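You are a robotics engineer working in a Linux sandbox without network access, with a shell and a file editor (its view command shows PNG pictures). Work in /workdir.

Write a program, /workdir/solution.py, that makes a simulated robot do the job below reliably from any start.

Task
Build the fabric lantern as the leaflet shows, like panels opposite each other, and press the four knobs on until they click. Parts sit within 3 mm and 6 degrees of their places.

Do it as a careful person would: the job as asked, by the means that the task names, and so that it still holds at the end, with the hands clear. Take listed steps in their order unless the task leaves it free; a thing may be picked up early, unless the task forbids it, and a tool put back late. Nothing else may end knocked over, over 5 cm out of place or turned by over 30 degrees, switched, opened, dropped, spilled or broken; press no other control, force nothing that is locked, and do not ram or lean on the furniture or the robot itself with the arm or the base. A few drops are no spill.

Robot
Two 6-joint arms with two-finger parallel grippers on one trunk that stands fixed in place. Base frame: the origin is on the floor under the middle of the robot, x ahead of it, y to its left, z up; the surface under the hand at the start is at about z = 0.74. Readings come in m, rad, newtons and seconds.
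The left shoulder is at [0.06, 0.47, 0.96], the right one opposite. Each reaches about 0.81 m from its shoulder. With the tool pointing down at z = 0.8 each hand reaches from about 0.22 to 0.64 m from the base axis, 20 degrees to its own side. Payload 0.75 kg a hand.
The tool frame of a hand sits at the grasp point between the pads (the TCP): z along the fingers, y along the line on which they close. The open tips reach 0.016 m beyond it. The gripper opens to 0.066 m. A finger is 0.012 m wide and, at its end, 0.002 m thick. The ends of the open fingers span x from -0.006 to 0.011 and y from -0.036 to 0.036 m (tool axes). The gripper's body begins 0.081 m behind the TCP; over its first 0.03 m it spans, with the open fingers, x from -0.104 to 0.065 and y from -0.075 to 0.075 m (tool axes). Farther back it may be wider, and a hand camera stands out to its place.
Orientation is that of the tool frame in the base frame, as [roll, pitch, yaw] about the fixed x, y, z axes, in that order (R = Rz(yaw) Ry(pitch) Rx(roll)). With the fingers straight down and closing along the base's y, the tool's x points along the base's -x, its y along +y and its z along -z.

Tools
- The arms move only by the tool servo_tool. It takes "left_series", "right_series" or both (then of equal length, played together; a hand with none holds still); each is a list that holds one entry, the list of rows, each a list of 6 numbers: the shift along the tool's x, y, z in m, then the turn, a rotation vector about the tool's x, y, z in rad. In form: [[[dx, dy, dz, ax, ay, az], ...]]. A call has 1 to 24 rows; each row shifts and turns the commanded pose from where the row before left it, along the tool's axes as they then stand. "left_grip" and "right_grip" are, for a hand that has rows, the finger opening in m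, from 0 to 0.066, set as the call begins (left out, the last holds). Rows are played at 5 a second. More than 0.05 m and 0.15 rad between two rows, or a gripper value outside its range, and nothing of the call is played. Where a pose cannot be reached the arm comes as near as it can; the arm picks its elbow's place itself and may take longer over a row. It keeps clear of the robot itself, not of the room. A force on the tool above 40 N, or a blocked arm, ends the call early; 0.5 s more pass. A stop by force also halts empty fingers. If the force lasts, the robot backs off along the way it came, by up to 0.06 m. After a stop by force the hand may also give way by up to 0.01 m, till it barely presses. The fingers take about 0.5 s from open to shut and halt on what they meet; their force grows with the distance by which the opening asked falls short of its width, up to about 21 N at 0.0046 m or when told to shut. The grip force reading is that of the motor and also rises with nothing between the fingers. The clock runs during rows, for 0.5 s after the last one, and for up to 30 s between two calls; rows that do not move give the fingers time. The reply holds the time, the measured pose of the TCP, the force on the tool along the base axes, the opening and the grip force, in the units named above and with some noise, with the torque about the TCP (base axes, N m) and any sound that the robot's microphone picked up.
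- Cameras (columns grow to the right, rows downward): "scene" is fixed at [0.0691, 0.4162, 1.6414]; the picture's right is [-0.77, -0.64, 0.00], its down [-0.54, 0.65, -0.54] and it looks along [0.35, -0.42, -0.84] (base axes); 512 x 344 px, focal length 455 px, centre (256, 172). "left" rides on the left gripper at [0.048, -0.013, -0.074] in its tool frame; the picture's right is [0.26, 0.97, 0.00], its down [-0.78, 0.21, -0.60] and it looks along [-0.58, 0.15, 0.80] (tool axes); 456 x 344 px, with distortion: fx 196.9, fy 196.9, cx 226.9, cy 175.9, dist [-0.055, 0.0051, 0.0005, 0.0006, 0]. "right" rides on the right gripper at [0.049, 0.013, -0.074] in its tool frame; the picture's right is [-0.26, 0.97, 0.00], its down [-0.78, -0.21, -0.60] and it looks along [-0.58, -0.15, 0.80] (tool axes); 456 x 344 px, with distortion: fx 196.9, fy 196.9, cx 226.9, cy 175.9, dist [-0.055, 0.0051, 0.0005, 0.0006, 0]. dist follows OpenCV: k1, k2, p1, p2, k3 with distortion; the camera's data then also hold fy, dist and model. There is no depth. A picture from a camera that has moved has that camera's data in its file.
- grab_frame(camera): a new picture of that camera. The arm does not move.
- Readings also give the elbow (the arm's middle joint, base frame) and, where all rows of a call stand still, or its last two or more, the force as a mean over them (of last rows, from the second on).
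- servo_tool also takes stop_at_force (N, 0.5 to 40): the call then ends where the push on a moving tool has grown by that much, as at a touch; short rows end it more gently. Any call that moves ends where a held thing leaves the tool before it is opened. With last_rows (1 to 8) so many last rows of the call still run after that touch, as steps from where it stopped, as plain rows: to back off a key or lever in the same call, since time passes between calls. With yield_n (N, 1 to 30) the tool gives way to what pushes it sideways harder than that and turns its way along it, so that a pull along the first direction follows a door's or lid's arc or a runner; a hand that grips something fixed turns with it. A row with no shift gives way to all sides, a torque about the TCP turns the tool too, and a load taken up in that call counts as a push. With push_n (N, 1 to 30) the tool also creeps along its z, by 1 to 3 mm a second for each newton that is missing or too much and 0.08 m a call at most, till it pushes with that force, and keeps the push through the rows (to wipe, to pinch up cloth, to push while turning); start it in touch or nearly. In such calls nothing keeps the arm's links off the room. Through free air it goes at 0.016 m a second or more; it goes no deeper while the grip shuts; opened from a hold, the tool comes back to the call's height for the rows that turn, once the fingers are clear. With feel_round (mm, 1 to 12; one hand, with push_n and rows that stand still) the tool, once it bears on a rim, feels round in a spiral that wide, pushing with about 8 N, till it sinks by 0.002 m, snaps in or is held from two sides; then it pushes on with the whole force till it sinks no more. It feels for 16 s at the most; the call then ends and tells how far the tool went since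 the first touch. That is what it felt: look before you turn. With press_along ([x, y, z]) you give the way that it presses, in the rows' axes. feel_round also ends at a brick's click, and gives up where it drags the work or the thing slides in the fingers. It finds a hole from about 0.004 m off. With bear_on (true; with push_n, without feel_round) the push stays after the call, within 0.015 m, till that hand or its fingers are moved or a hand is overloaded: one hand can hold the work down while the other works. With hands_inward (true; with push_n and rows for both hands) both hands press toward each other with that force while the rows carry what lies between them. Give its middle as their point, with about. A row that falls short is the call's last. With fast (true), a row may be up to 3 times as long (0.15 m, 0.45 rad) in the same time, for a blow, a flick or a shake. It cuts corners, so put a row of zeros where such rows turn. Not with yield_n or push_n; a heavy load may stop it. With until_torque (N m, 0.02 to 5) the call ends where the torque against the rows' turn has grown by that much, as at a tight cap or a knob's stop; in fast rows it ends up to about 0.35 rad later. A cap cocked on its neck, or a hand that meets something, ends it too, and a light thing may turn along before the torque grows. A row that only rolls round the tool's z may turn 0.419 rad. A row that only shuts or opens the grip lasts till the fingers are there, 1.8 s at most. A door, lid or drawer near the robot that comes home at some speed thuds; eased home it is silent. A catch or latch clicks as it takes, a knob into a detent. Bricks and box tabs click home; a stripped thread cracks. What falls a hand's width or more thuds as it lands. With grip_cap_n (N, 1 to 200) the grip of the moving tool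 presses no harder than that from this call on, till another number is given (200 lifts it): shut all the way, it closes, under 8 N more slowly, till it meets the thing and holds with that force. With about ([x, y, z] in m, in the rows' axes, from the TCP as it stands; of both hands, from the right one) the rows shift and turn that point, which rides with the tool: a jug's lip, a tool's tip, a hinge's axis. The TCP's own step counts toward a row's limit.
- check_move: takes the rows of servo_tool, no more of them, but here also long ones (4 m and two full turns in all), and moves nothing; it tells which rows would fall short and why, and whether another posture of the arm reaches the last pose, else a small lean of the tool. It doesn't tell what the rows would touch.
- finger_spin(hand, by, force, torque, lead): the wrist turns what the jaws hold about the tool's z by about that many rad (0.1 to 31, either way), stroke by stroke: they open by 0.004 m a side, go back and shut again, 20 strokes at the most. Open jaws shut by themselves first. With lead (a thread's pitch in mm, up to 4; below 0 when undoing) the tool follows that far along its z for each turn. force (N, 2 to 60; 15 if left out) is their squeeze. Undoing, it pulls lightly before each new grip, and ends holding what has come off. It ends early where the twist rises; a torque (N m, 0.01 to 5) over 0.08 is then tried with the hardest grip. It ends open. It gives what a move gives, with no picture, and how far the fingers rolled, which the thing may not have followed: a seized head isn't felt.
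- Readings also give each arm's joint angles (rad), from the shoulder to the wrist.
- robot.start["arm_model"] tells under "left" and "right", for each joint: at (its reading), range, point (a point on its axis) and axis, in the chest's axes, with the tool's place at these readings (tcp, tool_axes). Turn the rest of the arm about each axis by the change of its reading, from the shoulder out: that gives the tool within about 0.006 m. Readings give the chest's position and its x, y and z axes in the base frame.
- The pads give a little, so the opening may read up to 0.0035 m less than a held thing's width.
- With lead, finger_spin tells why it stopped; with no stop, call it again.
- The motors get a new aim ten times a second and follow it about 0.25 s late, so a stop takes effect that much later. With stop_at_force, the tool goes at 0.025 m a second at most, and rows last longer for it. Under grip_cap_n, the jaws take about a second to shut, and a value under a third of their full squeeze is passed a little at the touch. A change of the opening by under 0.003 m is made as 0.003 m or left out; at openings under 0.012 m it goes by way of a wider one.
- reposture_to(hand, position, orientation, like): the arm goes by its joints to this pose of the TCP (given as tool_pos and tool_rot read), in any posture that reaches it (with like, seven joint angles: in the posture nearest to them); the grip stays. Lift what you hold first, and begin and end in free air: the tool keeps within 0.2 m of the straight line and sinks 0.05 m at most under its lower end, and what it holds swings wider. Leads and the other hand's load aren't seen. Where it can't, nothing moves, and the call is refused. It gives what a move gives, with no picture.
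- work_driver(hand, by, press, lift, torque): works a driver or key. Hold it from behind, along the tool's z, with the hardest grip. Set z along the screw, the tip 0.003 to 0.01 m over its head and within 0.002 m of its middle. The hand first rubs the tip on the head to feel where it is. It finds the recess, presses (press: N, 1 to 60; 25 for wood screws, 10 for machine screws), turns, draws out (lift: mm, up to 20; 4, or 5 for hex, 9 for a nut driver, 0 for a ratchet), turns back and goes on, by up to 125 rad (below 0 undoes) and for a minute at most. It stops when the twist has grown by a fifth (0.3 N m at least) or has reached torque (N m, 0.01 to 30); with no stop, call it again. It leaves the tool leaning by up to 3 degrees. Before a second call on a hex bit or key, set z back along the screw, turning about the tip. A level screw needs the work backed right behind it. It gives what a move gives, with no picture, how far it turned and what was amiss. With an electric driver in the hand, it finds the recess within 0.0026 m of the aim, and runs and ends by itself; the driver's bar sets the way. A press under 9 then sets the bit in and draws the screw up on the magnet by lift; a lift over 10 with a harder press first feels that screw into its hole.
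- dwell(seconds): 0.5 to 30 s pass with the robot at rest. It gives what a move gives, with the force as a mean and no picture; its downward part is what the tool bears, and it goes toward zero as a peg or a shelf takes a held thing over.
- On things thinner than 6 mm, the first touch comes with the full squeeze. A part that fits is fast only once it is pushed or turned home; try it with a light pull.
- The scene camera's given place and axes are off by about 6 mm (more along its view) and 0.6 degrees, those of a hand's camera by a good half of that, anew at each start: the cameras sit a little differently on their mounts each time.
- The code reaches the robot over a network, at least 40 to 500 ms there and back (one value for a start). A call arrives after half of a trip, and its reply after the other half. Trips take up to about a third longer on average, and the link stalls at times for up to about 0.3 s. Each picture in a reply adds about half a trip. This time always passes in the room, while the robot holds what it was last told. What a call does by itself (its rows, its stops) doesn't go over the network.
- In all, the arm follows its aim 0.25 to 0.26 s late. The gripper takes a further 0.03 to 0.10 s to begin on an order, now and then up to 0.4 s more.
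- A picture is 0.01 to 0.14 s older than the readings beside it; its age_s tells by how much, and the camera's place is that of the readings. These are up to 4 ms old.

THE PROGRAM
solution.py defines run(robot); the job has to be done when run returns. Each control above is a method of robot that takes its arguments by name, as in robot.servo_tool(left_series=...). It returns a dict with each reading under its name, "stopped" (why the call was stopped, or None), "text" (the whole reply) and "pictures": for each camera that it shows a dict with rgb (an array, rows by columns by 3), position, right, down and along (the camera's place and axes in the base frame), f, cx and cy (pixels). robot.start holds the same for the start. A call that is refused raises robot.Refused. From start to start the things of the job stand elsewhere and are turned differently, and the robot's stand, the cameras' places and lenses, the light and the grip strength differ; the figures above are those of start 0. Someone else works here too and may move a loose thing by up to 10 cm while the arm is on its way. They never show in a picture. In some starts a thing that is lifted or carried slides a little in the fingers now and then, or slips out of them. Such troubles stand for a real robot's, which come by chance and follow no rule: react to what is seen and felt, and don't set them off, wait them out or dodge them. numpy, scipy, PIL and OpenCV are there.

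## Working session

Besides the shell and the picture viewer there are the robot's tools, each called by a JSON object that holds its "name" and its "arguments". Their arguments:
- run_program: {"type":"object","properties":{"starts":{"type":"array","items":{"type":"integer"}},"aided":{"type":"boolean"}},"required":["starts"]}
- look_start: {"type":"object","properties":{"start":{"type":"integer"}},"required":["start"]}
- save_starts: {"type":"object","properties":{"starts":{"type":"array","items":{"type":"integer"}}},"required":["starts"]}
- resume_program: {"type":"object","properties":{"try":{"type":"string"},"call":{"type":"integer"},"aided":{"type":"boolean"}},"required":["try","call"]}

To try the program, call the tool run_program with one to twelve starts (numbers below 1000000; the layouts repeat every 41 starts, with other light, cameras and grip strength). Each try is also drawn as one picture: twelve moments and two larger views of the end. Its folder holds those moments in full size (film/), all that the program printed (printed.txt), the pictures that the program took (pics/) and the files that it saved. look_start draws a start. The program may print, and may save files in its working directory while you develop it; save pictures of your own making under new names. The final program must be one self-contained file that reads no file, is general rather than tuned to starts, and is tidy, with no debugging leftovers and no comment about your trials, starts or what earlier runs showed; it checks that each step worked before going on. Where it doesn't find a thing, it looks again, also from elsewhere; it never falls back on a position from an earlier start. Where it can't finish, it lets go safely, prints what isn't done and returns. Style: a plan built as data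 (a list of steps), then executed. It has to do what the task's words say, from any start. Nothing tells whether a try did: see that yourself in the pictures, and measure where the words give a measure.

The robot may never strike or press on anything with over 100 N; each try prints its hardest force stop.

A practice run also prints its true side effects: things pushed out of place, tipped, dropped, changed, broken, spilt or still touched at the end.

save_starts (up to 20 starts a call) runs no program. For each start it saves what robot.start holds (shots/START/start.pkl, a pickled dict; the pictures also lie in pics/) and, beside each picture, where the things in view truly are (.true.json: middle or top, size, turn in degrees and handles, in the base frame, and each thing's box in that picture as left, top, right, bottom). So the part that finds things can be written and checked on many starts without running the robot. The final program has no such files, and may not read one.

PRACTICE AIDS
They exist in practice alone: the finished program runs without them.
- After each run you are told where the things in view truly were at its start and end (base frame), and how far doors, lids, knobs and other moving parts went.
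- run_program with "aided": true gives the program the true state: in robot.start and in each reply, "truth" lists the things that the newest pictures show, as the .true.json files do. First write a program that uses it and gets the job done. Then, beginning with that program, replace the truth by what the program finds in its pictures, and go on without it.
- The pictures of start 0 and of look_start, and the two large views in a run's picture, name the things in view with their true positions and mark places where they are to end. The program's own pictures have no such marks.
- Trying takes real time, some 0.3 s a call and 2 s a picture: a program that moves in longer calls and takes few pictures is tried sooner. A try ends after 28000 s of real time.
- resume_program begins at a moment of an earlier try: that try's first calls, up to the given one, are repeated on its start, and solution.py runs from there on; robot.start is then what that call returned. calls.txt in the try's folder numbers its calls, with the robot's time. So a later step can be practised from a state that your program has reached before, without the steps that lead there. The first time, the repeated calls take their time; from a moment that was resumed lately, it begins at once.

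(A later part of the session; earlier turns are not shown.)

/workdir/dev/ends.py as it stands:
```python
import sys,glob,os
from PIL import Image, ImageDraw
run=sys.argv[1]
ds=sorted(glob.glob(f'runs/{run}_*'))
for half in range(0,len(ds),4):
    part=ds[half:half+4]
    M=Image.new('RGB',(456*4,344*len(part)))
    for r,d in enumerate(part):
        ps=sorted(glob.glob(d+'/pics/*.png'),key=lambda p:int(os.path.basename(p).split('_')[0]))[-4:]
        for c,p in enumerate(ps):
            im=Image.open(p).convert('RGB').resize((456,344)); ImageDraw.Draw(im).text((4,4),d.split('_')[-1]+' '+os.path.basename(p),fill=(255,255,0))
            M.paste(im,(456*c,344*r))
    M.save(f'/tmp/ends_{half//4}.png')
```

{"name": "run_program", "arguments": {"starts": [227,228,229,230,231,232,233,234,235,236,237,238], "aided": false}}

```text
start 227: the program ran to its end; ended at 1062 s after 582 calls; force stops 0; side effects: none; picture: runs/042_start227/film.png
truly, at the start (base frame, m): lantern base middle [0.328, -0.096, 0.752], turned 180.0 degrees; brass candle cup middle [0.618, -0.051, 0.75], turned -127.0 degrees; battery candle middle [0.605, -0.251, 0.769], turned -138.0 degrees; grooved post middle [0.559, 0.27, 0.835], turned -174.0 degrees; red lantern panel middle [0.469, -0.197, 0.815], turned 0.0 degrees; grooved post middle [0.564, 0.218, 0.835], turned 96.0 degrees; cream lantern panel middle [0.469, -0.238, 0.815], turned 0.0 degrees; grooved post middle [0.57, 0.166, 0.835], turned 96.0 degrees; red lantern panel middle [0.469, -0.286, 0.815], turned 0.0 degrees; grooved post middle [0.575, 0.115, 0.835], turned -174.0 degrees; cream lantern panel middle [0.469, -0.341, 0.815], turned 0.0 degrees; lantern top frame middle [0.385, 0.273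, 0.768], turned 74.0 degrees; red knob middle [0.265, 0.243, 0.749], turned -71.0 degrees; red knob middle [0.496, -0.047, 0.749], turned -10.0 degrees; red knob middle [0.435, 0.069, 0.749], turned 78.0 degrees; red knob middle [0.301, 0.061, 0.749], turned -176.0 degrees
truly, at the end (base frame, m): lantern base middle [0.295, -0.068, 0.752], turned -158.0 degrees; brass candle cup middle [0.296, -0.068, 0.767], turned 79.0 degrees; battery candle middle [0.295, -0.069, 0.79], turned -69.0 degrees; cream lantern panel middle [0.341, -0.048, 0.833], turned 112.0 degrees; grooved post middle [0.268, -0.134, 0.835], turned 21.0 degrees; red lantern panel middle [0.314, -0.115, 0.833], turned 23.0 degrees; grooved post middle [0.36, -0.095, 0.835], turned 112.0 degrees; cream lantern panel middle [0.249, -0.087, 0.833], turned 113.0 degrees; lantern top frame middle [0.295, -0.068, 0.932], turned -158.0 degrees; red knob middle [0.23, -0.041, 0.923], turned 102.0 degrees; red knob middle [0.268, -0.134, 0.923], turned 0.0 degrees; red knob middle [0.322, -0.003, 0.923], turned 63.0 degrees; red knob middle [0.36, -0.095, 0.923], turned -96.0 degrees; panel block middle [0.469, -0.265, 0.752], turned -90.0 degrees
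set the cup into the base: the cup is not where it was
set the cup into the base: there is no way to move the cup
set the cup into the base: there is no way to move the cup
set the cup into the base: there is no way to move the cup
set the cup into the base: there is no way to move the cup
lay the top frame on the pins: the top frame does not sit in its place
lay the top frame on the pins: the top frame slipped out of the fingers
The lantern is built.

start 228: the program ran to its end; ended at 492 s after 252 calls; force stops 0; side effects: none; picture: runs/042_start228/film.png
truly, at the start (base frame, m): lantern base middle [0.433, 0.077, 0.752], turned -67.0 degrees; brass candle cup middle [0.618, -0.235, 0.75], turned 81.0 degrees; battery candle middle [0.437, -0.104, 0.769], turned 113.0 degrees; grooved post middle [0.589, 0.211, 0.835], turned -168.0 degrees; red lantern panel middle [0.449, -0.205, 0.815], turned 23.0 degrees; grooved post middle [0.6, 0.16, 0.835], turned 102.0 degrees; cream lantern panel middle [0.465, -0.244, 0.815], turned 23.0 degrees; grooved post middle [0.611, 0.109, 0.835], turned 102.0 degrees; red lantern panel middle [0.484, -0.288, 0.815], turned 23.0 degrees; grooved post middle [0.622, 0.059, 0.835], turned -168.0 degrees; cream lantern panel middle [0.505, -0.338, 0.815], turned 23.0 degrees; lantern top frame middle [0.44, 0.284, 0.768], turned 71.0 degrees; red knob middle [0.328, -0.13, 0.749], turned -111.0 degrees; red knob middle [0.552, -0.109, 0.749], turned -84.0 degrees; red knob middle [0.555, 0.353, 0.749], turned 162.0 degrees; red knob middle [0.31, -0.026, 0.749], turned -62.0 degrees
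truly, at the end (base frame, m): lantern base middle [0.357, -0.065, 0.752], turned -59.0 degrees; brass candle cup middle [0.619, -0.229, 0.75], turned 88.0 degrees; battery candle middle [0.317, -0.331, 0.769], turned 33.0 degrees; grooved post middle [0.589, 0.211, 0.835], turned -168.0 degrees; red lantern panel middle [0.449, -0.205, 0.815], turned 23.0 degrees; grooved post middle [0.6, 0.16, 0.835], turned 102.0 degrees; cream lantern panel middle [0.465, -0.244, 0.815], turned 23.0 degrees; grooved post middle [0.611, 0.109, 0.835], turned 102.0 degrees; red lantern panel middle [0.484, -0.288, 0.815], turned 23.0 degrees; grooved post middle [0.622, 0.059, 0.835], turned -168.0 degrees; cream lantern panel middle [0.505, -0.338, 0.815], turned 23.0 degrees; lantern top frame middle [0.44, 0.284, 0.768], turned 71.0 degrees; red knob middle [0.37, -0.429, 0.749], turned -151.0 degrees; red knob middle [0.552, -0.109, 0.749], turned -84.0 degrees; red knob middle [0.555, 0.353, 0.749], turned 162.0 degrees; panel block middle [0.476, -0.269, 0.752], turned -67.0 degrees
set the cup into the base: the cup slipped out of the fingers
set the cup into the base: no cup was found
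set the cup into the base: no cup was found
set the cup into the base: no cup was found
set the cup into the base: no cup was found
set the cup into the base: no cup was found
Not done: set the cup into the base; set the candle into the cup; clear the space around the base; stand post 1 in its socket; stand post 2 in its socket; stand post 3 in its socket; stand post 4 in its socket; slide red panel 1 into the grooves; slide red panel 2 into the grooves; slide cream panel 1 into the grooves; slide cream panel 2 into the grooves; lay the top frame on the pins; set knob 1 on its pin; press knob 1 until it clicks; set knob 2 on its pin; press knob 2 until it clicks; set knob 3 on its pin; press knob 3 until it clicks; set knob 4 on its pin; press knob 4 until it clicks; check the finished lantern

start 229: the program ran to its end; ended at 1154 s after 584 calls; force stops 0; side effects: none; picture: runs/042_start229/film.png
truly, at the start (base frame, m): lantern base middle [0.48, -0.044, 0.752], turned 167.0 degrees; brass candle cup middle [0.221, -0.122, 0.75], turned -57.0 degrees; battery candle middle [0.325, -0.397, 0.769], turned -162.0 degrees; grooved post middle [0.553, 0.259, 0.835], turned 162.0 degrees; red lantern panel middle [0.426, -0.225, 0.815], turned -1.0 degrees; grooved post middle [0.537, 0.209, 0.835], turned 72.0 degrees; cream lantern panel middle [0.426, -0.267, 0.815], turned -1.0 degrees; grooved post middle [0.521, 0.16, 0.835], turned 72.0 degrees; red lantern panel middle [0.425, -0.315, 0.815], turned -1.0 degrees; grooved post middle [0.505, 0.11, 0.835], turned 162.0 degrees; cream lantern panel middle [0.424, -0.369, 0.815], turned -1.0 degrees; lantern top frame middle [0.323, 0.196, 0.768], turned -46.0 degrees; red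 knob middle [0.45, -0.156, 0.749], turned 5.0 degrees; red knob middle [0.332, -0.278, 0.749], turned 148.0 degrees; red knob middle [0.311, -0.033, 0.749], turned -61.0 degrees; red knob middle [0.326, -0.173, 0.749], turned -86.0 degrees
truly, at the end (base frame, m): lantern base middle [0.287, -0.074, 0.752], turned -158.0 degrees; brass candle cup middle [0.288, -0.074, 0.767], turned -175.0 degrees; battery candle middle [0.287, -0.075, 0.79], turned -24.0 degrees; grooved post middle [0.315, -0.009, 0.835], turned -158.0 degrees; red lantern panel middle [0.269, -0.027, 0.833], turned 22.0 degrees; grooved post middle [0.222, -0.046, 0.835], turned -68.0 degrees; cream lantern panel middle [0.334, -0.055, 0.833], turned 112.0 degrees; grooved post middle [0.259, -0.139, 0.835], turned 22.0 degrees; red lantern panel middle [0.306, -0.121, 0.833], turned 22.0 degrees; grooved post middle [0.352, -0.102, 0.836], turned 112.0 degrees; lantern top frame middle [0.288, -0.073, 0.932], turned 22.0 degrees; red knob middle [0.222, -0.046, 0.923], turned 78.0 degrees; red knob middle [0.315, -0.009, 0.923], turned 79.0 degrees; red knob middle [0.353, -0.102, 0.923], turned -165.0 degrees; red knob middle [0.259, -0.139, 0.923], turned -92.0 degrees; panel block middle [0.425, -0.294, 0.752], turned -91.0 degrees
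lay the base between the arms: the knob is not where it was
clear the space around the base: there is no way to move the knob
The lantern is built.

start 230: the program ran to its end; ended at 1205 s after 547 calls; force stops 0; side effects: none; picture: runs/042_start230/film.png
truly, at the start (base frame, m): lantern base middle [0.43, -0.02, 0.752], turned -90.0 degrees; brass candle cup middle [0.261, 0.067, 0.75], turned 108.0 degrees; battery candle middle [0.297, -0.271, 0.769], turned -111.0 degrees; grooved post middle [0.488, 0.275, 0.835], turned -156.0 degrees; red lantern panel middle [0.449, -0.182, 0.815], turned 8.0 degrees; grooved post middle [0.509, 0.227, 0.835], turned 114.0 degrees; cream lantern panel middle [0.454, -0.223, 0.815], turned 8.0 degrees; grooved post middle [0.53, 0.18, 0.835], turned 114.0 degrees; red lantern panel middle [0.461, -0.271, 0.815], turned 8.0 degrees; grooved post middle [0.55, 0.132, 0.835], turned -156.0 degrees; cream lantern panel middle [0.468, -0.324, 0.815], turned 8.0 degrees; lantern top frame middle [0.349, 0.277, 0.768], turned 107.0 degrees; red knob middle [0.283, -0.093, 0.749], turned 33.0 degrees; red knob middle [0.231, -0.117, 0.749], turned 90.0 degrees; red knob middle [0.549, 0.025, 0.749], turned 76.0 degrees; red knob middle [0.302, -0.003, 0.749], turned -139.0 degrees
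truly, at the end (base frame, m): lantern base middle [0.282, -0.069, 0.752], turned -68.0 degrees; grooved post middle [0.217, -0.042, 0.835], turned -68.0 degrees; red lantern panel middle [0.263, -0.023, 0.833], turned 22.0 degrees; grooved post middle [0.31, -0.004, 0.836], turned -158.0 degrees; cream lantern panel middle [0.328, -0.05, 0.833], turned 112.0 degrees; grooved post middle [0.255, -0.134, 0.835], turned 22.0 degrees; red lantern panel middle [0.301, -0.116, 0.833], turned 22.0 degrees; grooved post middle [0.347, -0.097, 0.835], turned 112.0 degrees; cream lantern panel middle [0.236, -0.087, 0.833], turned 112.0 degrees; lantern top frame middle [0.283, -0.069, 0.932], turned -158.0 degrees; red knob middle [0.347, -0.097, 0.923], turned 92.0 degrees; red knob middle [0.31, -0.004, 0.923], turned 158.0 degrees; red knob middle [0.217, -0.042, 0.923], turned 50.0 degrees; red knob middle [0.255, -0.134, 0.923], turned -107.0 degrees; panel block middle [0.458, -0.25, 0.752], turned -82.0 degrees
The lantern is built.

start 231: the program ran to its end; ended at 1222 s after 617 calls; force stops 0; side effects: none; picture: runs/042_start231/film.png
truly, at the start (base frame, m): lantern base middle [0.396, 0.037, 0.752], turned -175.0 degrees; brass candle cup middle [0.387, -0.508, 0.75], turned 109.0 degrees; battery candle middle [0.567, -0.08, 0.769], turned 66.0 degrees; grooved post middle [0.632, 0.191, 0.835], turned 177.0 degrees; red lantern panel middle [0.404, -0.178, 0.815], turned -1.0 degrees; grooved post middle [0.629, 0.139, 0.835], turned 87.0 degrees; cream lantern panel middle [0.403, -0.22, 0.815], turned -1.0 degrees; grooved post middle [0.626, 0.087, 0.835], turned 87.0 degrees; red lantern panel middle [0.402,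 -0.268, 0.815], turned -1.0 degrees; grooved post middle [0.623, 0.035, 0.835], turned 177.0 degrees; cream lantern panel middle [0.401, -0.322, 0.815], turned -1.0 degrees; lantern top frame middle [0.43, 0.304, 0.768], turned -36.0 degrees; red knob middle [0.544, 0.128, 0.749], turned -92.0 degrees; red knob middle [0.564, -0.134, 0.749], turned -52.0 degrees; red knob middle [0.372, 0.147, 0.749], turned 156.0 degrees; red knob middle [0.424, -0.079, 0.749], turned 136.0 degrees
truly, at the end (base frame, m): lantern base middle [0.349, -0.051, 0.752], turned -149.0 degrees; grooved post middle [0.417, -0.069, 0.835], turned 121.0 degrees; red lantern panel middle [0.323, -0.008, 0.833], turned 30.0 degrees; grooved post middle [0.28, -0.034, 0.835], turned -59.0 degrees; cream lantern panel middle [0.392, -0.026, 0.833], turned -59.0 degrees; grooved post middle [0.331, -0.12, 0.836], turned 30.0 degrees; red lantern panel middle [0.374, -0.094, 0.833], turned 31.0 degrees; grooved post middle [0.366, 0.017, 0.836], turned -149.0 degrees; cream lantern panel middle [0.305, -0.076, 0.833], turned 121.0 degrees; lantern top frame middle [0.349, -0.051, 0.932], turned -149.0 degrees; red knob middle [0.366, 0.017, 0.923], turned -110.0 degrees; red knob middle [0.331, -0.12, 0.923], turned -10.0 degrees; red knob middle [0.28, -0.034, 0.923], turned 130.0 degrees; red knob middle [0.417, -0.069, 0.923], turned 73.0 degrees; panel block middle [0.403, -0.247, 0.752], turned -91.0 degrees
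The lantern is built.

start 232: the program ran to its end; ended at 912 s after 537 calls; force stops 0; side effects: none; picture: runs/042_start232/film.png
truly, at the start (base frame, m): lantern base middle [0.577, -0.068, 0.752], turned -91.0 degrees; brass candle cup middle [0.354, -0.375, 0.75], turned 93.0 degrees; battery candle middle [0.521, -0.21, 0.769], turned -170.0 degrees; grooved post middle [0.562, 0.241, 0.835], turned 171.0 degrees; red lantern panel middle [0.583, -0.28, 0.815], turned -2.0 degrees; grooved post middle [0.553, 0.19, 0.835], turned 81.0 degrees; cream lantern panel middle [0.581, -0.322, 0.815], turned -2.0 degrees; grooved post middle [0.545, 0.138, 0.835], turned 81.0 degrees; red lantern panel middle [0.579, -0.37, 0.815], turned -2.0 degrees; grooved post middle [0.536, 0.087, 0.835], turned 171.0 degrees; cream lantern panel middle [0.577, -0.424, 0.815], turned -2.0 degrees; lantern top frame middle [0.396, 0.177, 0.768], turned 65.0 degrees; red knob middle [0.384, -0.121, 0.749], turned 76.0 degrees; red knob middle [0.406, 0.013, 0.749], turned 121.0 degrees; red knob middle [0.418, 0.332, 0.749], turned -125.0 degrees; red knob middle [0.43, -0.195, 0.749], turned 83.0 degrees
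truly, at the end (base frame, m): lantern base middle [0.346, -0.071, 0.752], turned -63.0 degrees; grooved post middle [0.369, -0.004, 0.835], turned -153.0 degrees; red lantern panel middle [0.324, -0.026, 0.833], turned 27.0 degrees; grooved post middle [0.279, -0.049, 0.835], turned -63.0 degrees; cream lantern panel middle [0.392, -0.049, 0.833], turned 116.0 degrees; grooved post middle [0.324, -0.138, 0.835], turned 27.0 degrees; red lantern panel middle [0.368, -0.116, 0.833], turned 26.0 degrees; grooved post middle [0.413, -0.094, 0.836], turned 117.0 degrees; cream lantern panel middle [0.301, -0.093, 0.833], turned 117.0 degrees; lantern top frame middle [0.346, -0.071, 0.932], turned -153.0 degrees; red knob middle [0.413, -0.094, 0.923], turned 158.0 degrees; red knob middle [0.369, -0.004, 0.923], turned -174.0 degrees; red knob middle [0.279, -0.049, 0.923], turned -173.0 degrees; panel block middle [0.58, -0.349, 0.752], turned -92.0 degrees
The lantern is built.

start 233: the program ran to its end; ended at 1515 s after 823 calls; force stops 0; side effects: none; picture: runs/042_start233/film.png
truly, at the start (base frame, m): lantern base middle [0.414, -0.072, 0.752], turned -111.0 degrees; brass candle cup middle [0.254, -0.099, 0.75], turned -9.0 degrees; battery candle middle [0.26, -0.191, 0.769], turned 113.0 degrees; grooved post middle [0.512, 0.275, 0.835], turned 174.0 degrees; red lantern panel middle [0.487, -0.29, 0.815], turned -10.0 degrees; grooved post middle [0.506, 0.224, 0.835], turned 84.0 degrees; cream lantern panel middle [0.48, -0.331, 0.815], turned -10.0 degrees; grooved post middle [0.501, 0.172, 0.835], turned 84.0 degrees; red lantern panel middle [0.471, -0.378, 0.815], turned -10.0 degrees; grooved post middle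 [0.495, 0.12, 0.835], turned 174.0 degrees; cream lantern panel middle [0.462, -0.432, 0.815], turned -10.0 degrees; lantern top frame middle [0.34, 0.2, 0.768], turned -90.0 degrees; red knob middle [0.299, 0.071, 0.749], turned -137.0 degrees; red knob middle [0.259, 0.004, 0.749], turned 165.0 degrees; red knob middle [0.254, 0.315, 0.749], turned 123.0 degrees; red knob middle [0.563, -0.131, 0.749], turned -67.0 degrees
truly, at the end (base frame, m): lantern base middle [0.281, -0.082, 0.752], turned -156.0 degrees; brass candle cup middle [0.282, -0.082, 0.767], turned 37.0 degrees; battery candle middle [0.283, -0.083, 0.79], turned -155.0 degrees; grooved post middle [0.347, -0.107, 0.836], turned 114.0 degrees; grooved post middle [0.256, -0.148, 0.835], turned 24.0 degrees; cream lantern panel middle [0.327, -0.062, 0.833], turned 114.0 degrees; red lantern panel middle [0.301, -0.127, 0.833], turned 24.0 degrees; cream lantern panel middle [0.236, -0.102, 0.833], turned 114.0 degrees; lantern top frame middle [0.282, -0.081, 0.932], turned 24.0 degrees; red knob middle [0.256, -0.148, 0.923], turned -27.0 degrees; red knob middle [0.347, -0.107, 0.923], turned -38.0 degrees; red knob middle [0.216, -0.056, 0.923], turned -68.0 degrees; red knob middle [0.307, -0.016, 0.923], turned -14.0 degrees; panel block middle [0.475, -0.358, 0.752], turned -100.0 degrees
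slide cream panel 1 into the grooves: the cream panel did not enter
The lantern is built.

start 234: the program ran to its end; ended at 1271 s after 613 calls; force stops 0; side effects: none; picture: runs/042_start234/film.png
truly, at the start (base frame, m): lantern base middle [0.501, -0.022, 0.752], turned 15.0 degrees; brass candle cup middle [0.35, -0.102, 0.75], turned 93.0 degrees; battery candle middle [0.285, 0.019, 0.769], turned 107.0 degrees; grooved post middle [0.478, 0.268, 0.835], turned -170.0 degrees; red lantern panel middle [0.417, -0.217, 0.815], turned 10.0 degrees; grooved post middle [0.487, 0.217, 0.835], turned 100.0 degrees; cream lantern panel middle [0.424, -0.258, 0.815], turned 10.0 degrees; grooved post middle [0.496, 0.166, 0.835], turned 100.0 degrees; red lantern panel middle [0.432, -0.306, 0.815], turned 10.0 degrees; grooved post middle [0.505, 0.115, 0.835], turned -170.0 degrees; cream lantern panel middle [0.441, -0.359, 0.815], turned 10.0 degrees; lantern top frame middle [0.325, 0.342, 0.768], turned 176.0 degrees; red knob middle [0.292, -0.137, 0.749], turned -91.0 degrees; red knob middle [0.371, 0.032, 0.749], turned 99.0 degrees; red knob middle [0.318, 0.101, 0.749], turned -10.0 degrees; red knob middle [0.233, 0.149, 0.749], turned 10.0 degrees
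truly, at the end (base frame, m): lantern base middle [0.286, -0.074, 0.752], turned 21.0 degrees; grooved post middle [0.351, -0.103, 0.835], turned 111.0 degrees; red lantern panel middle [0.269, -0.027, 0.833], turned 21.0 degrees; grooved post middle [0.257, -0.138, 0.836], turned 19.0 degrees; cream lantern panel middle [0.333, -0.057, 0.833], turned 111.0 degrees; grooved post middle [0.316, -0.01, 0.836], turned -160.0 degrees; red lantern panel middle [0.304, -0.121, 0.833], turned 21.0 degrees; grooved post middle [0.222, -0.045, 0.835], turned -70.0 degrees; cream lantern panel middle [0.24, -0.092, 0.833], turned 111.0 degrees; lantern top frame middle [0.286, -0.074, 0.932], turned 20.0 degrees; red knob middle [0.257, -0.138, 0.923], turned 16.0 degrees; red knob middle [0.315, -0.01, 0.923], turned -24.0 degrees; red knob middle [0.222, -0.045, 0.923], turned 128.0 degrees; panel block middle [0.428, -0.285, 0.752], turned -80.0 degrees
lay the base between the arms: the cup slipped out of the fingers
lay the base between the arms: the fingers missed the base
lay the base between the arms: the fingers missed the base
lay the base between the arms: the fingers missed the base
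lay the top frame on the pins: the top frame slipped out of the fingers
The lantern is built.

start 235: the program ran to its end; ended at 1014 s after 531 calls; force stops 0; side effects: none; picture: runs/042_start235/film.png
truly, at the start (base frame, m): lantern base middle [0.28, -0.004, 0.752], turned -19.0 degrees; brass candle cup middle [0.233, -0.283, 0.75], turned 128.0 degrees; battery candle middle [0.471, -0.106, 0.769], turned -35.0 degrees; grooved post middle [0.548, 0.249, 0.835], turned 171.0 degrees; red lantern panel middle [0.466, -0.297, 0.815], turned -20.0 degrees; grooved post middle [0.54, 0.198, 0.835], turned 81.0 degrees; cream lantern panel middle [0.452, -0.337, 0.815], turned -20.0 degrees; grooved post middle [0.531, 0.146, 0.835], turned 81.0 degrees; red lantern panel middle [0.436, -0.382, 0.815], turned -20.0 degrees; grooved post middle [0.523, 0.095, 0.835], turned 171.0 degrees; cream lantern panel middle [0.418, -0.433, 0.815], turned -20.0 degrees; lantern top frame middle [0.353, 0.199, 0.768], turned -108.0 degrees; red knob middle [0.401, -0.117, 0.749], turned 141.0 degrees; red knob middle [0.293, -0.125, 0.749], turned -72.0 degrees; red knob middle [0.447, 0.34, 0.749], turned 126.0 degrees; red knob middle [0.531, -0.212, 0.749], turned -81.0 degrees
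truly, at the end (base frame, m): lantern base middle [0.287, -0.071, 0.752], turned 22.0 degrees; brass candle cup middle [0.287, -0.071, 0.767], turned 124.0 degrees; battery candle middle [0.287, -0.071, 0.79], turned -4.0 degrees; grooved post middle [0.314, -0.005, 0.835], turned -158.0 degrees; red lantern panel middle [0.268, -0.025, 0.833], turned 23.0 degrees; grooved post middle [0.221, -0.044, 0.836], turned -68.0 degrees; cream lantern panel middle [0.333, -0.052, 0.833], turned 112.0 degrees; grooved post middle [0.259, -0.136, 0.835], turned 22.0 degrees; red lantern panel middle [0.306, -0.117, 0.833], turned 23.0 degrees; grooved post middle [0.352, -0.098, 0.836], turned 112.0 degrees; cream lantern panel middle [0.24, -0.09, 0.833], turned 112.0 degrees; lantern top frame middle [0.286, -0.07, 0.932], turned 23.0 degrees; red knob middle [0.314, -0.005, 0.923], turned -178.0 degrees; red knob middle [0.259, -0.136, 0.923], turned -38.0 degrees; red knob middle [0.221, -0.044, 0.923], turned 70.0 degrees; red knob middle [0.352, -0.098, 0.923], turned -12.0 degrees
The lantern is built.

start 236: the program ran to its end; ended at 1278 s after 631 calls; force stops 0; side effects: none; picture: runs/042_start236/film.png
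truly, at the start (base frame, m): lantern base middle [0.476, -0.125, 0.752], turned 145.0 degrees; brass candle cup middle [0.324, 0.039, 0.75], turned 19.0 degrees; battery candle middle [0.233, -0.291, 0.769], turned 1.0 degrees; grooved post middle [0.497, 0.274, 0.835], turned -162.0 degrees; red lantern panel middle [0.418, -0.311, 0.815], turned -24.0 degrees; grooved post middle [0.513, 0.225, 0.835], turned 108.0 degrees; cream lantern panel middle [0.401, -0.349, 0.815], turned -24.0 degrees; grooved post middle [0.529, 0.175, 0.835], turned 108.0 degrees; red lantern panel middle [0.381, -0.393, 0.815], turned -24.0 degrees; grooved post middle [0.544, 0.126, 0.835], turned -162.0 degrees; cream lantern panel middle [0.359, -0.442, 0.815], turned -24.0 degrees; lantern top frame middle [0.358, 0.206, 0.768], turned -167.0 degrees; red knob middle [0.474, 0.059, 0.749], turned -9.0 degrees; red knob middle [0.216, 0.001, 0.749], turned 91.0 degrees; red knob middle [0.247, 0.158, 0.749], turned 74.0 degrees; red knob middle [0.31, -0.045, 0.749], turned 100.0 degrees
truly, at the end (base frame, m): lantern base middle [0.286, -0.071, 0.752], turned 112.0 degrees; brass candle cup middle [0.286, -0.071, 0.767], turned 4.0 degrees; battery candle middle [0.287, -0.071, 0.79], turned -119.0 degrees; grooved post middle [0.221, -0.043, 0.835], turned -68.0 degrees; cream lantern panel middle [0.332, -0.052, 0.833], turned 112.0 degrees; grooved post middle [0.258, -0.136, 0.835], turned 21.0 degrees; red lantern panel middle [0.305, -0.117, 0.833], turned 21.0 degrees; grooved post middle [0.351, -0.099, 0.835], turned 111.0 degrees; cream lantern panel middle [0.239, -0.089, 0.833], turned 112.0 degrees; lantern top frame middle [0.286, -0.071, 0.932], turned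 22.0 degrees; red knob middle [0.258, -0.136, 0.923], turned -49.0 degrees; red knob middle [0.221, -0.043, 0.923], turned -113.0 degrees; panel block middle [0.39, -0.374, 0.752], turned -114.0 degrees
set the cup into the base: the cup is not where it was
clear the space around the base: there is no way to move the knob
clear the space around the base: there is no way to move the knob
clear the space around the base: there is no way to move the knob
clear the space around the base: there is no way to move the knob
The lantern is built.

start 237: the program ran to its end; ended at 1226 s after 698 calls; force stops 0; side effects: none; picture: runs/042_start237/film.png
truly, at the start (base frame, m): lantern base middle [0.473, -0.035, 0.752], turned 18.0 degrees; brass candle cup middle [0.31, -0.247, 0.75], turned -94.0 degrees; battery candle middle [0.343, -0.171, 0.769], turned -176.0 degrees; grooved post middle [0.505, 0.341, 0.835], turned 178.0 degrees; red lantern panel middle [0.498, -0.214, 0.815], turned 0.0 degrees; grooved post middle [0.503, 0.289, 0.835], turned 88.0 degrees; cream lantern panel middle [0.499, -0.255, 0.815], turned 0.0 degrees; grooved post middle [0.502, 0.237, 0.835], turned 88.0 degrees; red lantern panel middle [0.499, -0.303, 0.815], turned 0.0 degrees; grooved post middle [0.501, 0.185, 0.835], turned 178.0 degrees; cream lantern panel middle [0.499, -0.358, 0.815], turned 0.0 degrees; lantern top frame middle [0.337, 0.294, 0.768], turned -93.0 degrees; red knob middle [0.4, 0.133, 0.749], turned 20.0 degrees; red knob middle [0.354, 0.046, 0.749], turned 12.0 degrees; red knob middle [0.348, -0.024, 0.749], turned 109.0 degrees; red knob middle [0.247, 0.023, 0.749], turned -23.0 degrees
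truly, at the end (base frame, m): lantern base middle [0.295, -0.069, 0.752], turned 21.0 degrees; brass candle cup middle [0.295, -0.069, 0.767], turned -74.0 degrees; battery candle middle [0.295, -0.07, 0.79], turned -171.0 degrees; grooved post middle [0.324, -0.004, 0.835], turned -160.0 degrees; red lantern panel middle [0.277, -0.022, 0.833], turned 21.0 degrees; grooved post middle [0.23, -0.04, 0.835], turned -69.0 degrees; cream lantern panel middle [0.342, -0.051, 0.833], turned 112.0 degrees; grooved post middle [0.267, -0.133, 0.835], turned 21.0 degrees; red lantern panel middle [0.313, -0.116, 0.833], turned 21.0 degrees; grooved post middle [0.36, -0.097, 0.835], turned 111.0 degrees; cream lantern panel middle [0.249, -0.087, 0.833], turned 112.0 degrees; lantern top frame middle [0.295, -0.069, 0.932], turned 22.0 degrees; red knob middle [0.324, -0.004, 0.923], turned 16.0 degrees; red knob middle [0.36, -0.097, 0.923], turned 53.0 degrees; red knob middle [0.267, -0.133, 0.923], turned 136.0 degrees; red knob middle [0.23, -0.04, 0.923], turned 78.0 degrees
lay the top frame on the pins: the top frame slipped out of the fingers
The lantern is built.

start 238: the program ran to its end; ended at 1459 s after 676 calls; force stops 0; side effects: none; picture: runs/042_start238/film.png
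truly, at the start (base frame, m): lantern base middle [0.563, 0.012, 0.752], turned -92.0 degrees; brass candle cup middle [0.387, -0.104, 0.75], turned 3.0 degrees; battery candle middle [0.35, 0.077, 0.769], turned 31.0 degrees; grooved post middle [0.637, 0.399, 0.835], turned -180.0 degrees; red lantern panel middle [0.53, -0.152, 0.815], turned 13.0 degrees; grooved post middle [0.637, 0.347, 0.835], turned 90.0 degrees; cream lantern panel middle [0.54, -0.192, 0.815], turned 13.0 degrees; grooved post middle [0.637, 0.295, 0.835], turned 90.0 degrees; red lantern panel middle [0.551, -0.239, 0.815], turned 13.0 degrees; grooved post middle [0.638, 0.243, 0.835], turned -180.0 degrees; cream lantern panel middle [0.563, -0.292, 0.815], turned 13.0 degrees; lantern top frame middle [0.416, 0.293, 0.768], turned 177.0 degrees; red knob middle [0.431, -0.038, 0.749], turned -116.0 degrees; red knob middle [0.319, -0.05, 0.749], turned -58.0 degrees; red knob middle [0.577, 0.184, 0.749], turned -80.0 degrees; red knob middle [0.421, 0.03, 0.749], turned 168.0 degrees
truly, at the end (base frame, m): lantern base middle [0.36, -0.067, 0.752], turned -58.0 degrees; grooved post middle [0.376, 0.002, 0.835], turned -149.0 degrees; red lantern panel middle [0.333, -0.024, 0.833], turned 32.0 degrees; grooved post middle [0.29, -0.05, 0.836], turned -58.0 degrees; cream lantern panel middle [0.402, -0.04, 0.833], turned 122.0 degrees; grooved post middle [0.343, -0.136, 0.835], turned 32.0 degrees; red lantern panel middle [0.386, -0.109, 0.833], turned 32.0 degrees; grooved post middle [0.428, -0.083, 0.835], turned 122.0 degrees; cream lantern panel middle [0.317, -0.093, 0.833], turned 122.0 degrees; lantern top frame middle [0.359, -0.067, 0.932], turned 31.0 degrees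; red knob middle [0.428, -0.083, 0.923], turned 161.0 degrees; red knob middle [0.343, -0.136, 0.923], turned -27.0 degrees; red knob middle [0.376, 0.002, 0.923], turned -107.0 degrees; red knob middle [0.29, -0.05, 0.923], turned 172.0 degrees
lay the base between the arms: the knob is not where it was
The lantern is built.
```

```bash
cd /workdir; python dev/ends.py 042
```

```text
(no output)
```

```bash
cd /workdir; sed -n 1,370p src/i_builder.py
```

```text
# ------------------------------------------------------------------------------------------------ skills

KNOB_TRAVEL = 4.5
LOOSE_KINDS = (CUP, CANDLE, KNOB, TOP)


class Seat:
    """The place of a part on the base: in mm from the base's middle, after so many quarter turns."""

    def __init__(self, kind, place, turns=0):
        self.kind, self.local = kind, turn_z(turns * QUARTER) @ pose(np.array(place) * MM)

    def nearest(self, thing):
        """Of the ways in which a thing may sit here, the nearest to how it is turned."""
        return min(turnings(self.kind, self.local), key=lambda T: norm(T - thing.local))


class Builder:
    def __init__(self, robot):
        self.world = World()
        self.arms = [Arm(robot, self.world, name) for name in ("left", "right")]
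        self.keep_clear, self.whim = [], 0.0
        for arm in self.arms:
            arm.see(robot.start["pictures"][arm.name])
        for arm in self.arms:
            arm.take_command()

    @property
    def base(self):
        return self.find(BASE)[0]

    # Looking

    def view(self, points, worth, distances):
        free = [arm for arm in self.arms if not arm.held]
        arm, q = plan_view(self.world, free, points, worth, distances)
        if arm:
            arm.travel(q)
            arm.look()

    def scan(self):
        """Takes the picture that shows most of the table that is not seen lately or covered by something unknown."""
        if self.world.unseen.mean() < 0.04:
            self.world.unseen += 0.3
        unseen = self.world.unseen + 0.5 * RANDOM.random() * self.world.covered
        self.view(CELLS, lambda eye: unseen if eye is None else unseen * sharpness(eye, CELLS), (0.25, 0.42))

    def examine(self, *things):
        """Takes a close picture of the things; of posts and panels, of the sides that are still in doubt."""
        faces = []
        for thing in things:
            if thing.kind in (POST, *PANELS):
                sides = [k for k in range(4) if thing.identified or thing.clues[k % 2] <= thing.clues[k % 2 + 2]]
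                faces += [thing.pose @ turn_z(side * QUARTER) @ pose((0.01, 0, height))
                          for side in (sides if thing.kind is POST else (1, 3)) for height in (0.04, 0.08, 0.12)]
            else:
                faces += [pose(point + [0, 0, MM]) @ turn_y(-QUARTER)
                          for point in apply(thing.pose, RANDOM.choice(thing.kind.points, 8))]
        points, normals = np.array(faces)[:, :3, 3], np.array(faces)[:, :3, 0]
        nearest = 0.13 if any(thing.posture_unknown and thing.kind is not POST for thing in things) else 0.2

        def worth(eye):
            if eye is None:
                return np.ones(len(points))
            return np.clip(nearest * ((eye - points) * normals).sum(1) / norm(eye - points, axis=1) ** 2, 0, 1) ** 2
        self.view(points, worth, (0.12, 0.3))

    def find(self, kind, count=1):
        """The things of a kind that are not built in, looked for until there are so many."""
        for attempt in range(18):
            things = [thing for thing in self.world.all(kind) if not thing.seat]
            doubtful = [thing for thing in things if thing.doubtful]
            if len(things) - len(doubtful) >= count and (not doubtful or attempt > 8):
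                return [thing for thing in things if thing not in doubtful]
            if doubtful and len(things) >= count:
                self.examine(*doubtful)
            else:
                self.scan()
        raise Trouble(f"no {kind.name} was found")

    def survey(self):
        for _ in range(12):
            if self.world.unseen.mean() > 0.14:
                self.scan()
        for kind, count in {**KIT, POST: 4, RED_PANEL: 2, CREAM_PANEL: 2}.items():
            self.find(kind, count)

    # Handling

    def approach(self, carry, handling):
        """Brings the open fingers around the thing, looking at it on the way."""
        thing, arm, grasp, planned = carry.thing, carry.arm, carry.grasp, carry.thing.pose
        arm.claim(stations(planned @ grasp, LIFT))
        arm.grip((handling.opening or 30) * MM)
        arm.travel(arm.solve(planned @ grasp @ up(-STANDOFF)))
        thing.loosen(*thing.play(0.5, 0.005))
        arm.look()
        if thing not in self.world.things or thing.misses >= 1 or norm((thing.pose - planned)[:3, 3]) > 0.012:
            raise Trouble(f"the {thing.kind.name} is not where it was")
        if norm((inv(thing.pose @ grasp) @ arm.hand.pose)[:2, 3]) > 3 * MM:
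            arm.aim(thing.pose @ grasp @ up(-STANDOFF))
            arm.look()
        if not handling.opening:
            arm.grip(0)
        arm.settle(thing.pose @ grasp, GRIP_POINT, (thing.pose @ grasp)[:3, 2], 1.3 * MM)

    def seize(self, carry):
        thing, arm, handling = carry.thing, carry.arm, HANDLING[carry.thing.kind]
        self.approach(carry, handling)
        arm.grip(0)
        if abs(arm.opening / MM + 1 - handling.width) > 2.5:
            self.let_go(arm, handling)
            thing.loosen(*thing.play(5, 0.05))
            thing.misses = 1
            raise Trouble(f"the fingers missed the {thing.kind.name}")
        self.take_hold(carry)

    @staticmethod
    def take_hold(carry):
        """From now on the thing rides on the hand, centred between the fingers and flat against them."""
        _, thing, arm, grasp, hold, _ = carry
        arm.holes = [Goal(0, thing.local, thing.parent)]
        off = twist_of(inv(grasp @ GRIP_POINT) @ inv(thing.pose) @ arm.hand.pose @ GRIP_POINT) * [1, 0, 1, 0.5, 1, 0.5]
        thing.attach(arm.hand, [0.8 * MM, 0.4 * MM, 0.8 * MM, 0.015, 0.02, 0.02],
                     GRIP_POINT @ inv(hold @ GRIP_POINT @ nudge(off)), arm.hand.pose @ GRIP_POINT)
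        arm.held, arm.held_opening, thing.seat = thing, arm.opening, None

    def pick(self, carry):
        """Takes a thing up: straight out of a hole, from under the robot's stand, or else along the fingers."""
        thing, lift = carry.thing, lift_of(carry.thing)
        self.seize(carry)
        start, under = thing.pose, (STAND_FRONT + 12) * MM - apply(thing.pose, thing.kind.points)[:, 0].min()
        if lift:
            shifts = [(0, 0, lift)]
        elif thing.kind is TOP and under > 0:
            shifts = [(0, 0, 0.024), (under, 0, 0.024)]
        else:
            shifts = [LIFT * -DOWN if thing.kind is TOP else -STANDOFF * carry.arm.hand.pose[:3, 2]]
        for shift in shifts:
            self.steer(thing, pose(shift) @ start, touching=True)

    @staticmethod
    def let_go(arm, handling):
        arm.held = None
        arm.grip(handling.opening * MM)
        arm.aim(arm.hand.pose @ up(-STANDOFF))

    @staticmethod
    def steer(thing, T, touching=False):
        thing.holder.aim(T @ inv(thing.local), thing.local, touching)

    def leave_on_table(self, thing, goal):
        arm, place = thing.holder, pose((thing.pose - goal)[:3, 3] * [1, 1, 0]) @ goal
        if thing.fallen:
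            thing.tumble(place)
            place = on_table(*thing.middle[:2], bearing(place)) @ POSTURES[thing.kind][0]
        thing.attach(None, spread(0.1, 0.1, 0.001, 0), place)
        thing.loosen(*thing.play(3, 0.04))
        self.let_go(arm, HANDLING[thing.kind])
        arm.look()

    def look_at_load(self, arm, slide, watcher=None):
        """Looks at a held thing, which may have slid in the fingers by about so many mm."""
        arm.held.loosen(*arm.held.play(slide, 0.012 * slide))
        for viewer in filter(None, (watcher, arm)):
            viewer.look()
        for viewer in (watcher, arm) if watcher else ():
            self.world.track(viewer, viewer.picture, arm.held)

    def berths(self, thing):
        """The free holes or slots in which a post or a panel can stand."""
        rack = POST_RACK if thing.kind is POST else PANEL_RACK
        places = [(host, T) for host in self.world.all(rack) for _, T in RIDERS[rack]]
        places += [(self.base, seat.local) for seat in POST_SEATS if thing.kind is POST]
        taken = [other.pose for other in self.world.all(POST, *PANELS) if other is not thing]
        return [Goal(0, T @ turn_z(k * QUARTER), host) for host, T in places for k in range(0, 4, thing.kind.folds)
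                if all(norm((host.pose @ T - other)[:2, 3]) > 0.02 for other in taken)]

    def free_spots(self, thing, room):
        """Spots on the bare table from which the thing is easy to take: the best few and some others."""
        tall = Room(self.world, [t.body for t in self.world.all(POST, *PANELS) if t is not thing], -np.inf)
        bare = cv2.erode(np.uint8(self.world.is_table).reshape(GRID.shape[:2]), np.ones((3, 1)), borderValue=0)
        spots = []
        for cell in GRID[bare > 0]:
            body = Body(thing.kind, on_table(*cell[:2], heading(thing.pose)))
            spare = room.clearance(body, 0.05)
            if spare > 0.02 and reach_to(cell) < 0.58 and cell[0] > 0.24:
                crowding = 40 * (0.05 - spare) + 30 * (0.1 - tall.clearance(body, 0.1))
                stretch = 10 * max(reach_to(cell) - 0.5, 0) + 2 * (norm((cell - shoulder(-1))[:2]) > 0.58)
                spots.append(Goal(crowding + stretch + 4 * norm(cell - thing.middle), body.pose))
        spots.sort(key=lambda spot: spot.cost)
        return spots[:6] + spots[6::len(spots) // 12 + 1]

    def resting_places(self, thing):
        """Where and how a thing may be put down. One that stays fallen is to come within easy reach."""
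        room = Room(self.world, self.world.bodies(thing) + self.keep_clear, -np.inf)
        spots = self.free_spots(thing, room)
        if thing.kind in LOOSE_KINDS:
            goals = [Goal(spot.cost, T) for spot in spots for T in turnings(thing.kind, spot.pose)]
        else:
            goals = self.berths(thing)
        releases = RELEASES[thing.kind] if thing.fallen else ()
        for spot, yaw, release in itertools.product(spots, np.arange(-3, 3.1, 0.5), releases):
            T = on_table(*spot.pose[:2, 3], yaw) @ release.pose
            sameness = 5 * self.whim * (norm(spot.pose[:3, 3] - thing.middle) < 0.15)
            unhandy = (tilt(T) > 1) * (2 * abs(yaw) + 60 * abs(reach_to(spot.pose[:3, 3]) - 0.42) + sameness)
            if room.clearance(Body(thing.kind, T), 0.02) > 0.015 and T[0, 3] > self.world.table_edge:
                goals.append(Goal(spot.cost + release.cost + unhandy, T))
        return goals

    def set_aside(self, thing, seat=None):
        """Moves a thing out of the way or, given its seat, to where it can be grasped for that seat."""
        goals = self.resting_places(thing)
        while carry := plan_carry(self.world, thing, goals, LIFT, whim=self.whim):
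            if seat is None or tilt(thing.pose) > 1 or self.plan_fit(thing, seat, carry.goal.pose):
                self.pick(carry)
                return self.set_down(thing, carry.goal)
            useless = turnings(thing.kind, carry.goal.pose)
            goals = [goal for goal in goals if not any(np.allclose(goal.pose, T) for T in useless)]
        raise Trouble(f"there is no way to move the {thing.kind.name}")

    def set_down(self, thing, goal):
        if goal.host:
            return self.place(thing, goal.host, goal.local)
        self.carry_over(thing.holder, goal.pose, LIFT)
        self.look_at_load(thing.holder, 2)
        if not self.world.shows_bare(thing.holder, Body(thing.kind, goal.pose)):
            raise Trouble(f"something lies where the {thing.kind.name} was to go")
        self.steer(thing, up(5 * MM) @ goal.pose)
        self.steer(thing, up(-2 * MM) @ goal.pose, touching=True)
        self.leave_on_table(thing, goal.pose)

    def put_back(self, thing):
        """Returns a held thing to a rack or to the table."""
        if thing.kind is BASE:
            return self.leave_on_table(thing, on_table(0, 0, heading(thing.pose)))
        others = Room(self.world, self.world.bodies(thing))
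        rise = next(height for height in itertools.count(0.01, 0.01)
                    if others.clearance(Body(thing.kind, up(height) @ thing.pose), 1) > 0.015)
        self.steer(thing, up(rise) @ thing.pose, touching=True)
        goals = [goal._replace(cost=goal.cost + self.hardship(thing, goal.pose)) for goal in self.resting_places(thing)]
        if not any(goal.cost < np.inf for goal in goals):
            raise Trouble(f"there is no place for the {thing.kind.name}")
        self.set_down(thing, min(goals, key=lambda goal: goal.cost + self.whim * RANDOM.random()))

    def abandon(self, thing):
        """Lowers a held thing until it rests on something, and lets go."""
        others = Room(self.world, self.world.bodies(thing))
        fall = next(depth for depth in itertools.count(0, 2 * MM)
                    if others.clearance(Body(thing.kind, up(-depth) @ thing.pose), 1) < MM)
        self.steer(thing, up(-fall) @ thing.pose, touching=True)
        self.leave_on_table(thing, thing.pose)

    def hardship(self, thing, goal):
        """The strain of bringing a held thing to the goal as it lies in the hand."""
        q = thing.holder.solve(goal @ inv(thing.local))
        if strain(q) == np.inf:
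            return np.inf
        spare = thing.holder.spare(Room(self.world, self.world.bodies(thing)), q, 0, HANDLING[thing.kind].opening * MM)
        return strain(q) if min(spare) > -(3 + 2 * self.whim) * MM else np.inf

    def carry_over(self, arm, goal, hover):
        T = goal @ inv(arm.held.local)
        arm.claim(stations(T, hover))
        arm.travel(arm.solve(up(hover) @ T))

    # The steps

    def bring_base(self):
        """Slides the base to where both arms reach all of the lantern."""
        for _ in range(12):
            self.survey()
            base, sites = self.base, building_sites(self.world.table_edge)
            offs = [inv(site) @ base.pose for site in sites]
            reached = next((rank for rank, off in enumerate(offs) if norm(off[:2, 3]) < 0.014 + 0.004 * self.whim
                            and abs(np.sin(2 * heading(off))) < 0.24), None)
            carry = reached not in (0, 1) and plan_slide(self.world, base, sites[:reached], reached is None, self.whim)
            if carry:
                self.slide_base(carry, sites[0])
            elif reached is None:
                raise Trouble("there is no way to slide the base")
            else:
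                base.rename_sides(turn_z(-QUARTER * round(heading(offs[reached]) / QUARTER)))
                self.keep_clear = [Body(WORK_SPACE, base.pose)]
                return
        raise Trouble("the base did not come to its place")

    def slide_base(self, carry, site):
        """Slides the base to the carry's goal if its lane is free; else moves one thing out of the lane."""
        base, arm, goal = carry.thing, carry.arm, carry.goal.pose
        lane = [between(base.pose, goal, share) for share in np.linspace(0, 1, 6)]
        self.keep_clear = [Body(WORK_SPACE, site), *(Body(BASE, T) for T in lane)]

        def within(margin):
            return [thing for thing in self.world.all(*LOOSE_KINDS) if blocks(thing.body, base, goal, margin)]

        if in_way := within(LANE_MARGIN):
            self.set_aside(max(in_way, key=lambda thing: thing.middle[2] + self.whim * RANDOM.random()))
            return
        if near := within(0.11):
            self.examine(*near)
        if not any(thing.misses >= 1 for thing in near):
            arm.claim([T @ carry.grasp for T in lane])
            self.seize(carry)
            if not within(5 * MM):
                self.steer(base, up(-2.5 * MM) @ goal, touching=True)
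                self.steer(base, pose((*(goal - base.pose)[:2, 3].clip(-0.012, 0.012), -MM)) @ goal, touching=True)
            self.put_back(base)

    def clear_work_space(self):
        """Moves away what would be in the way, or hard to grasp once the lantern stands."""
        def trouble_with(thing, *beside):
            carry = plan_carry(self.world, thing, [Goal(0, thing.pose)], 0, beside=beside)
            return carry.cost if carry else np.inf

        for thing in self.find(KNOB, 4) + self.find(TOP):
            distance = gap(thing.body, self.base.body, 0.2)
            if distance < (0.055 if thing.kind is KNOB else 0.015) or distance < 0.15 and (
                    trouble_with(thing, Body(LANTERN, self.base.pose)) > np.clip(trouble_with(thing) + 2, 7, 20)):
                self.set_aside(thing)

    def part_in(self, seat):
        return next((thing for thing in self.world.things if thing.seat is seat), None)

    def plan_fit(self, thing, seat, start=None):
        goals = [Goal(0, T, self.base) for T in turnings(seat.kind, seat.local)]
        return plan_carry(self.world, thing, goals, HANDLING[seat.kind].hover * MM, whim=self.whim, start=start)

    def choose(self, seat):
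        """The part for a seat and its carry. What has fallen or sits badly comes first.

        A post is chosen so that the others fit the remaining corners.
        """
        seats = [seat]
        if seat.kind is POST:
            seats += [other for other in POST_SEATS if other is not seat and not self.part_in(other)]
        things = self.find(seat.kind, len(seats))
        things = [thing for thing in things if thing.parent is self.base or (thing.fallen and self.whim < 3)] or things
        carries = [[self.plan_fit(thing, each) for thing in things] for each in seats[:len(things)]]
        chosen = linear_sum_assignment([[carry.cost if carry else 1000 for carry in row] for row in carries])[1][0]
        return things[chosen], carries[0][chosen]

    def bring(self, seat):
        """Brings a part to its seat, by way of a second grasp if need be."""
        for _ in range(5):
            thing, carry = self.choose(seat)
            if carry:
                self.pick(carry)
                self.place(thing, self.base, carry.goal.local)
                return thing
            self.set_aside(thing, seat)
        raise Trouble(f"there is no way to bring the {seat.kind.name} to its seat")

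    def fit(self, seat):
        """Fills the seat, unless an attempt that was broken off has done so."""
        there = [thing for thing in self.find(seat.kind)
                 if thing.parent is self.base and norm((thing.local - seat.local)[:3, 3]) < 0.01
                 and self.sits(thing, seat.nearest(thing), self.world.looks)]
        thing = there[0] if there else self.bring(seat)
        play = spread(0.3, 0.15 + (seat.kind is KNOB), 0.003, 0.025 * (seat.kind is POST) + 0.004)
        thing.attach(self.base, play, seat.nearest(thing))
        thing.seat = seat

    def press(self, seat):
        """Presses a knob home with the shut fingertips, ever harder until it clicks."""
        knob, base = self.part_in(seat), self.base
        carry = plan_carry(self.world, knob, [Goal(0, knob.pose)], LIFT, whim=self.whim, handling=PRESSING)
        if carry is None:
```

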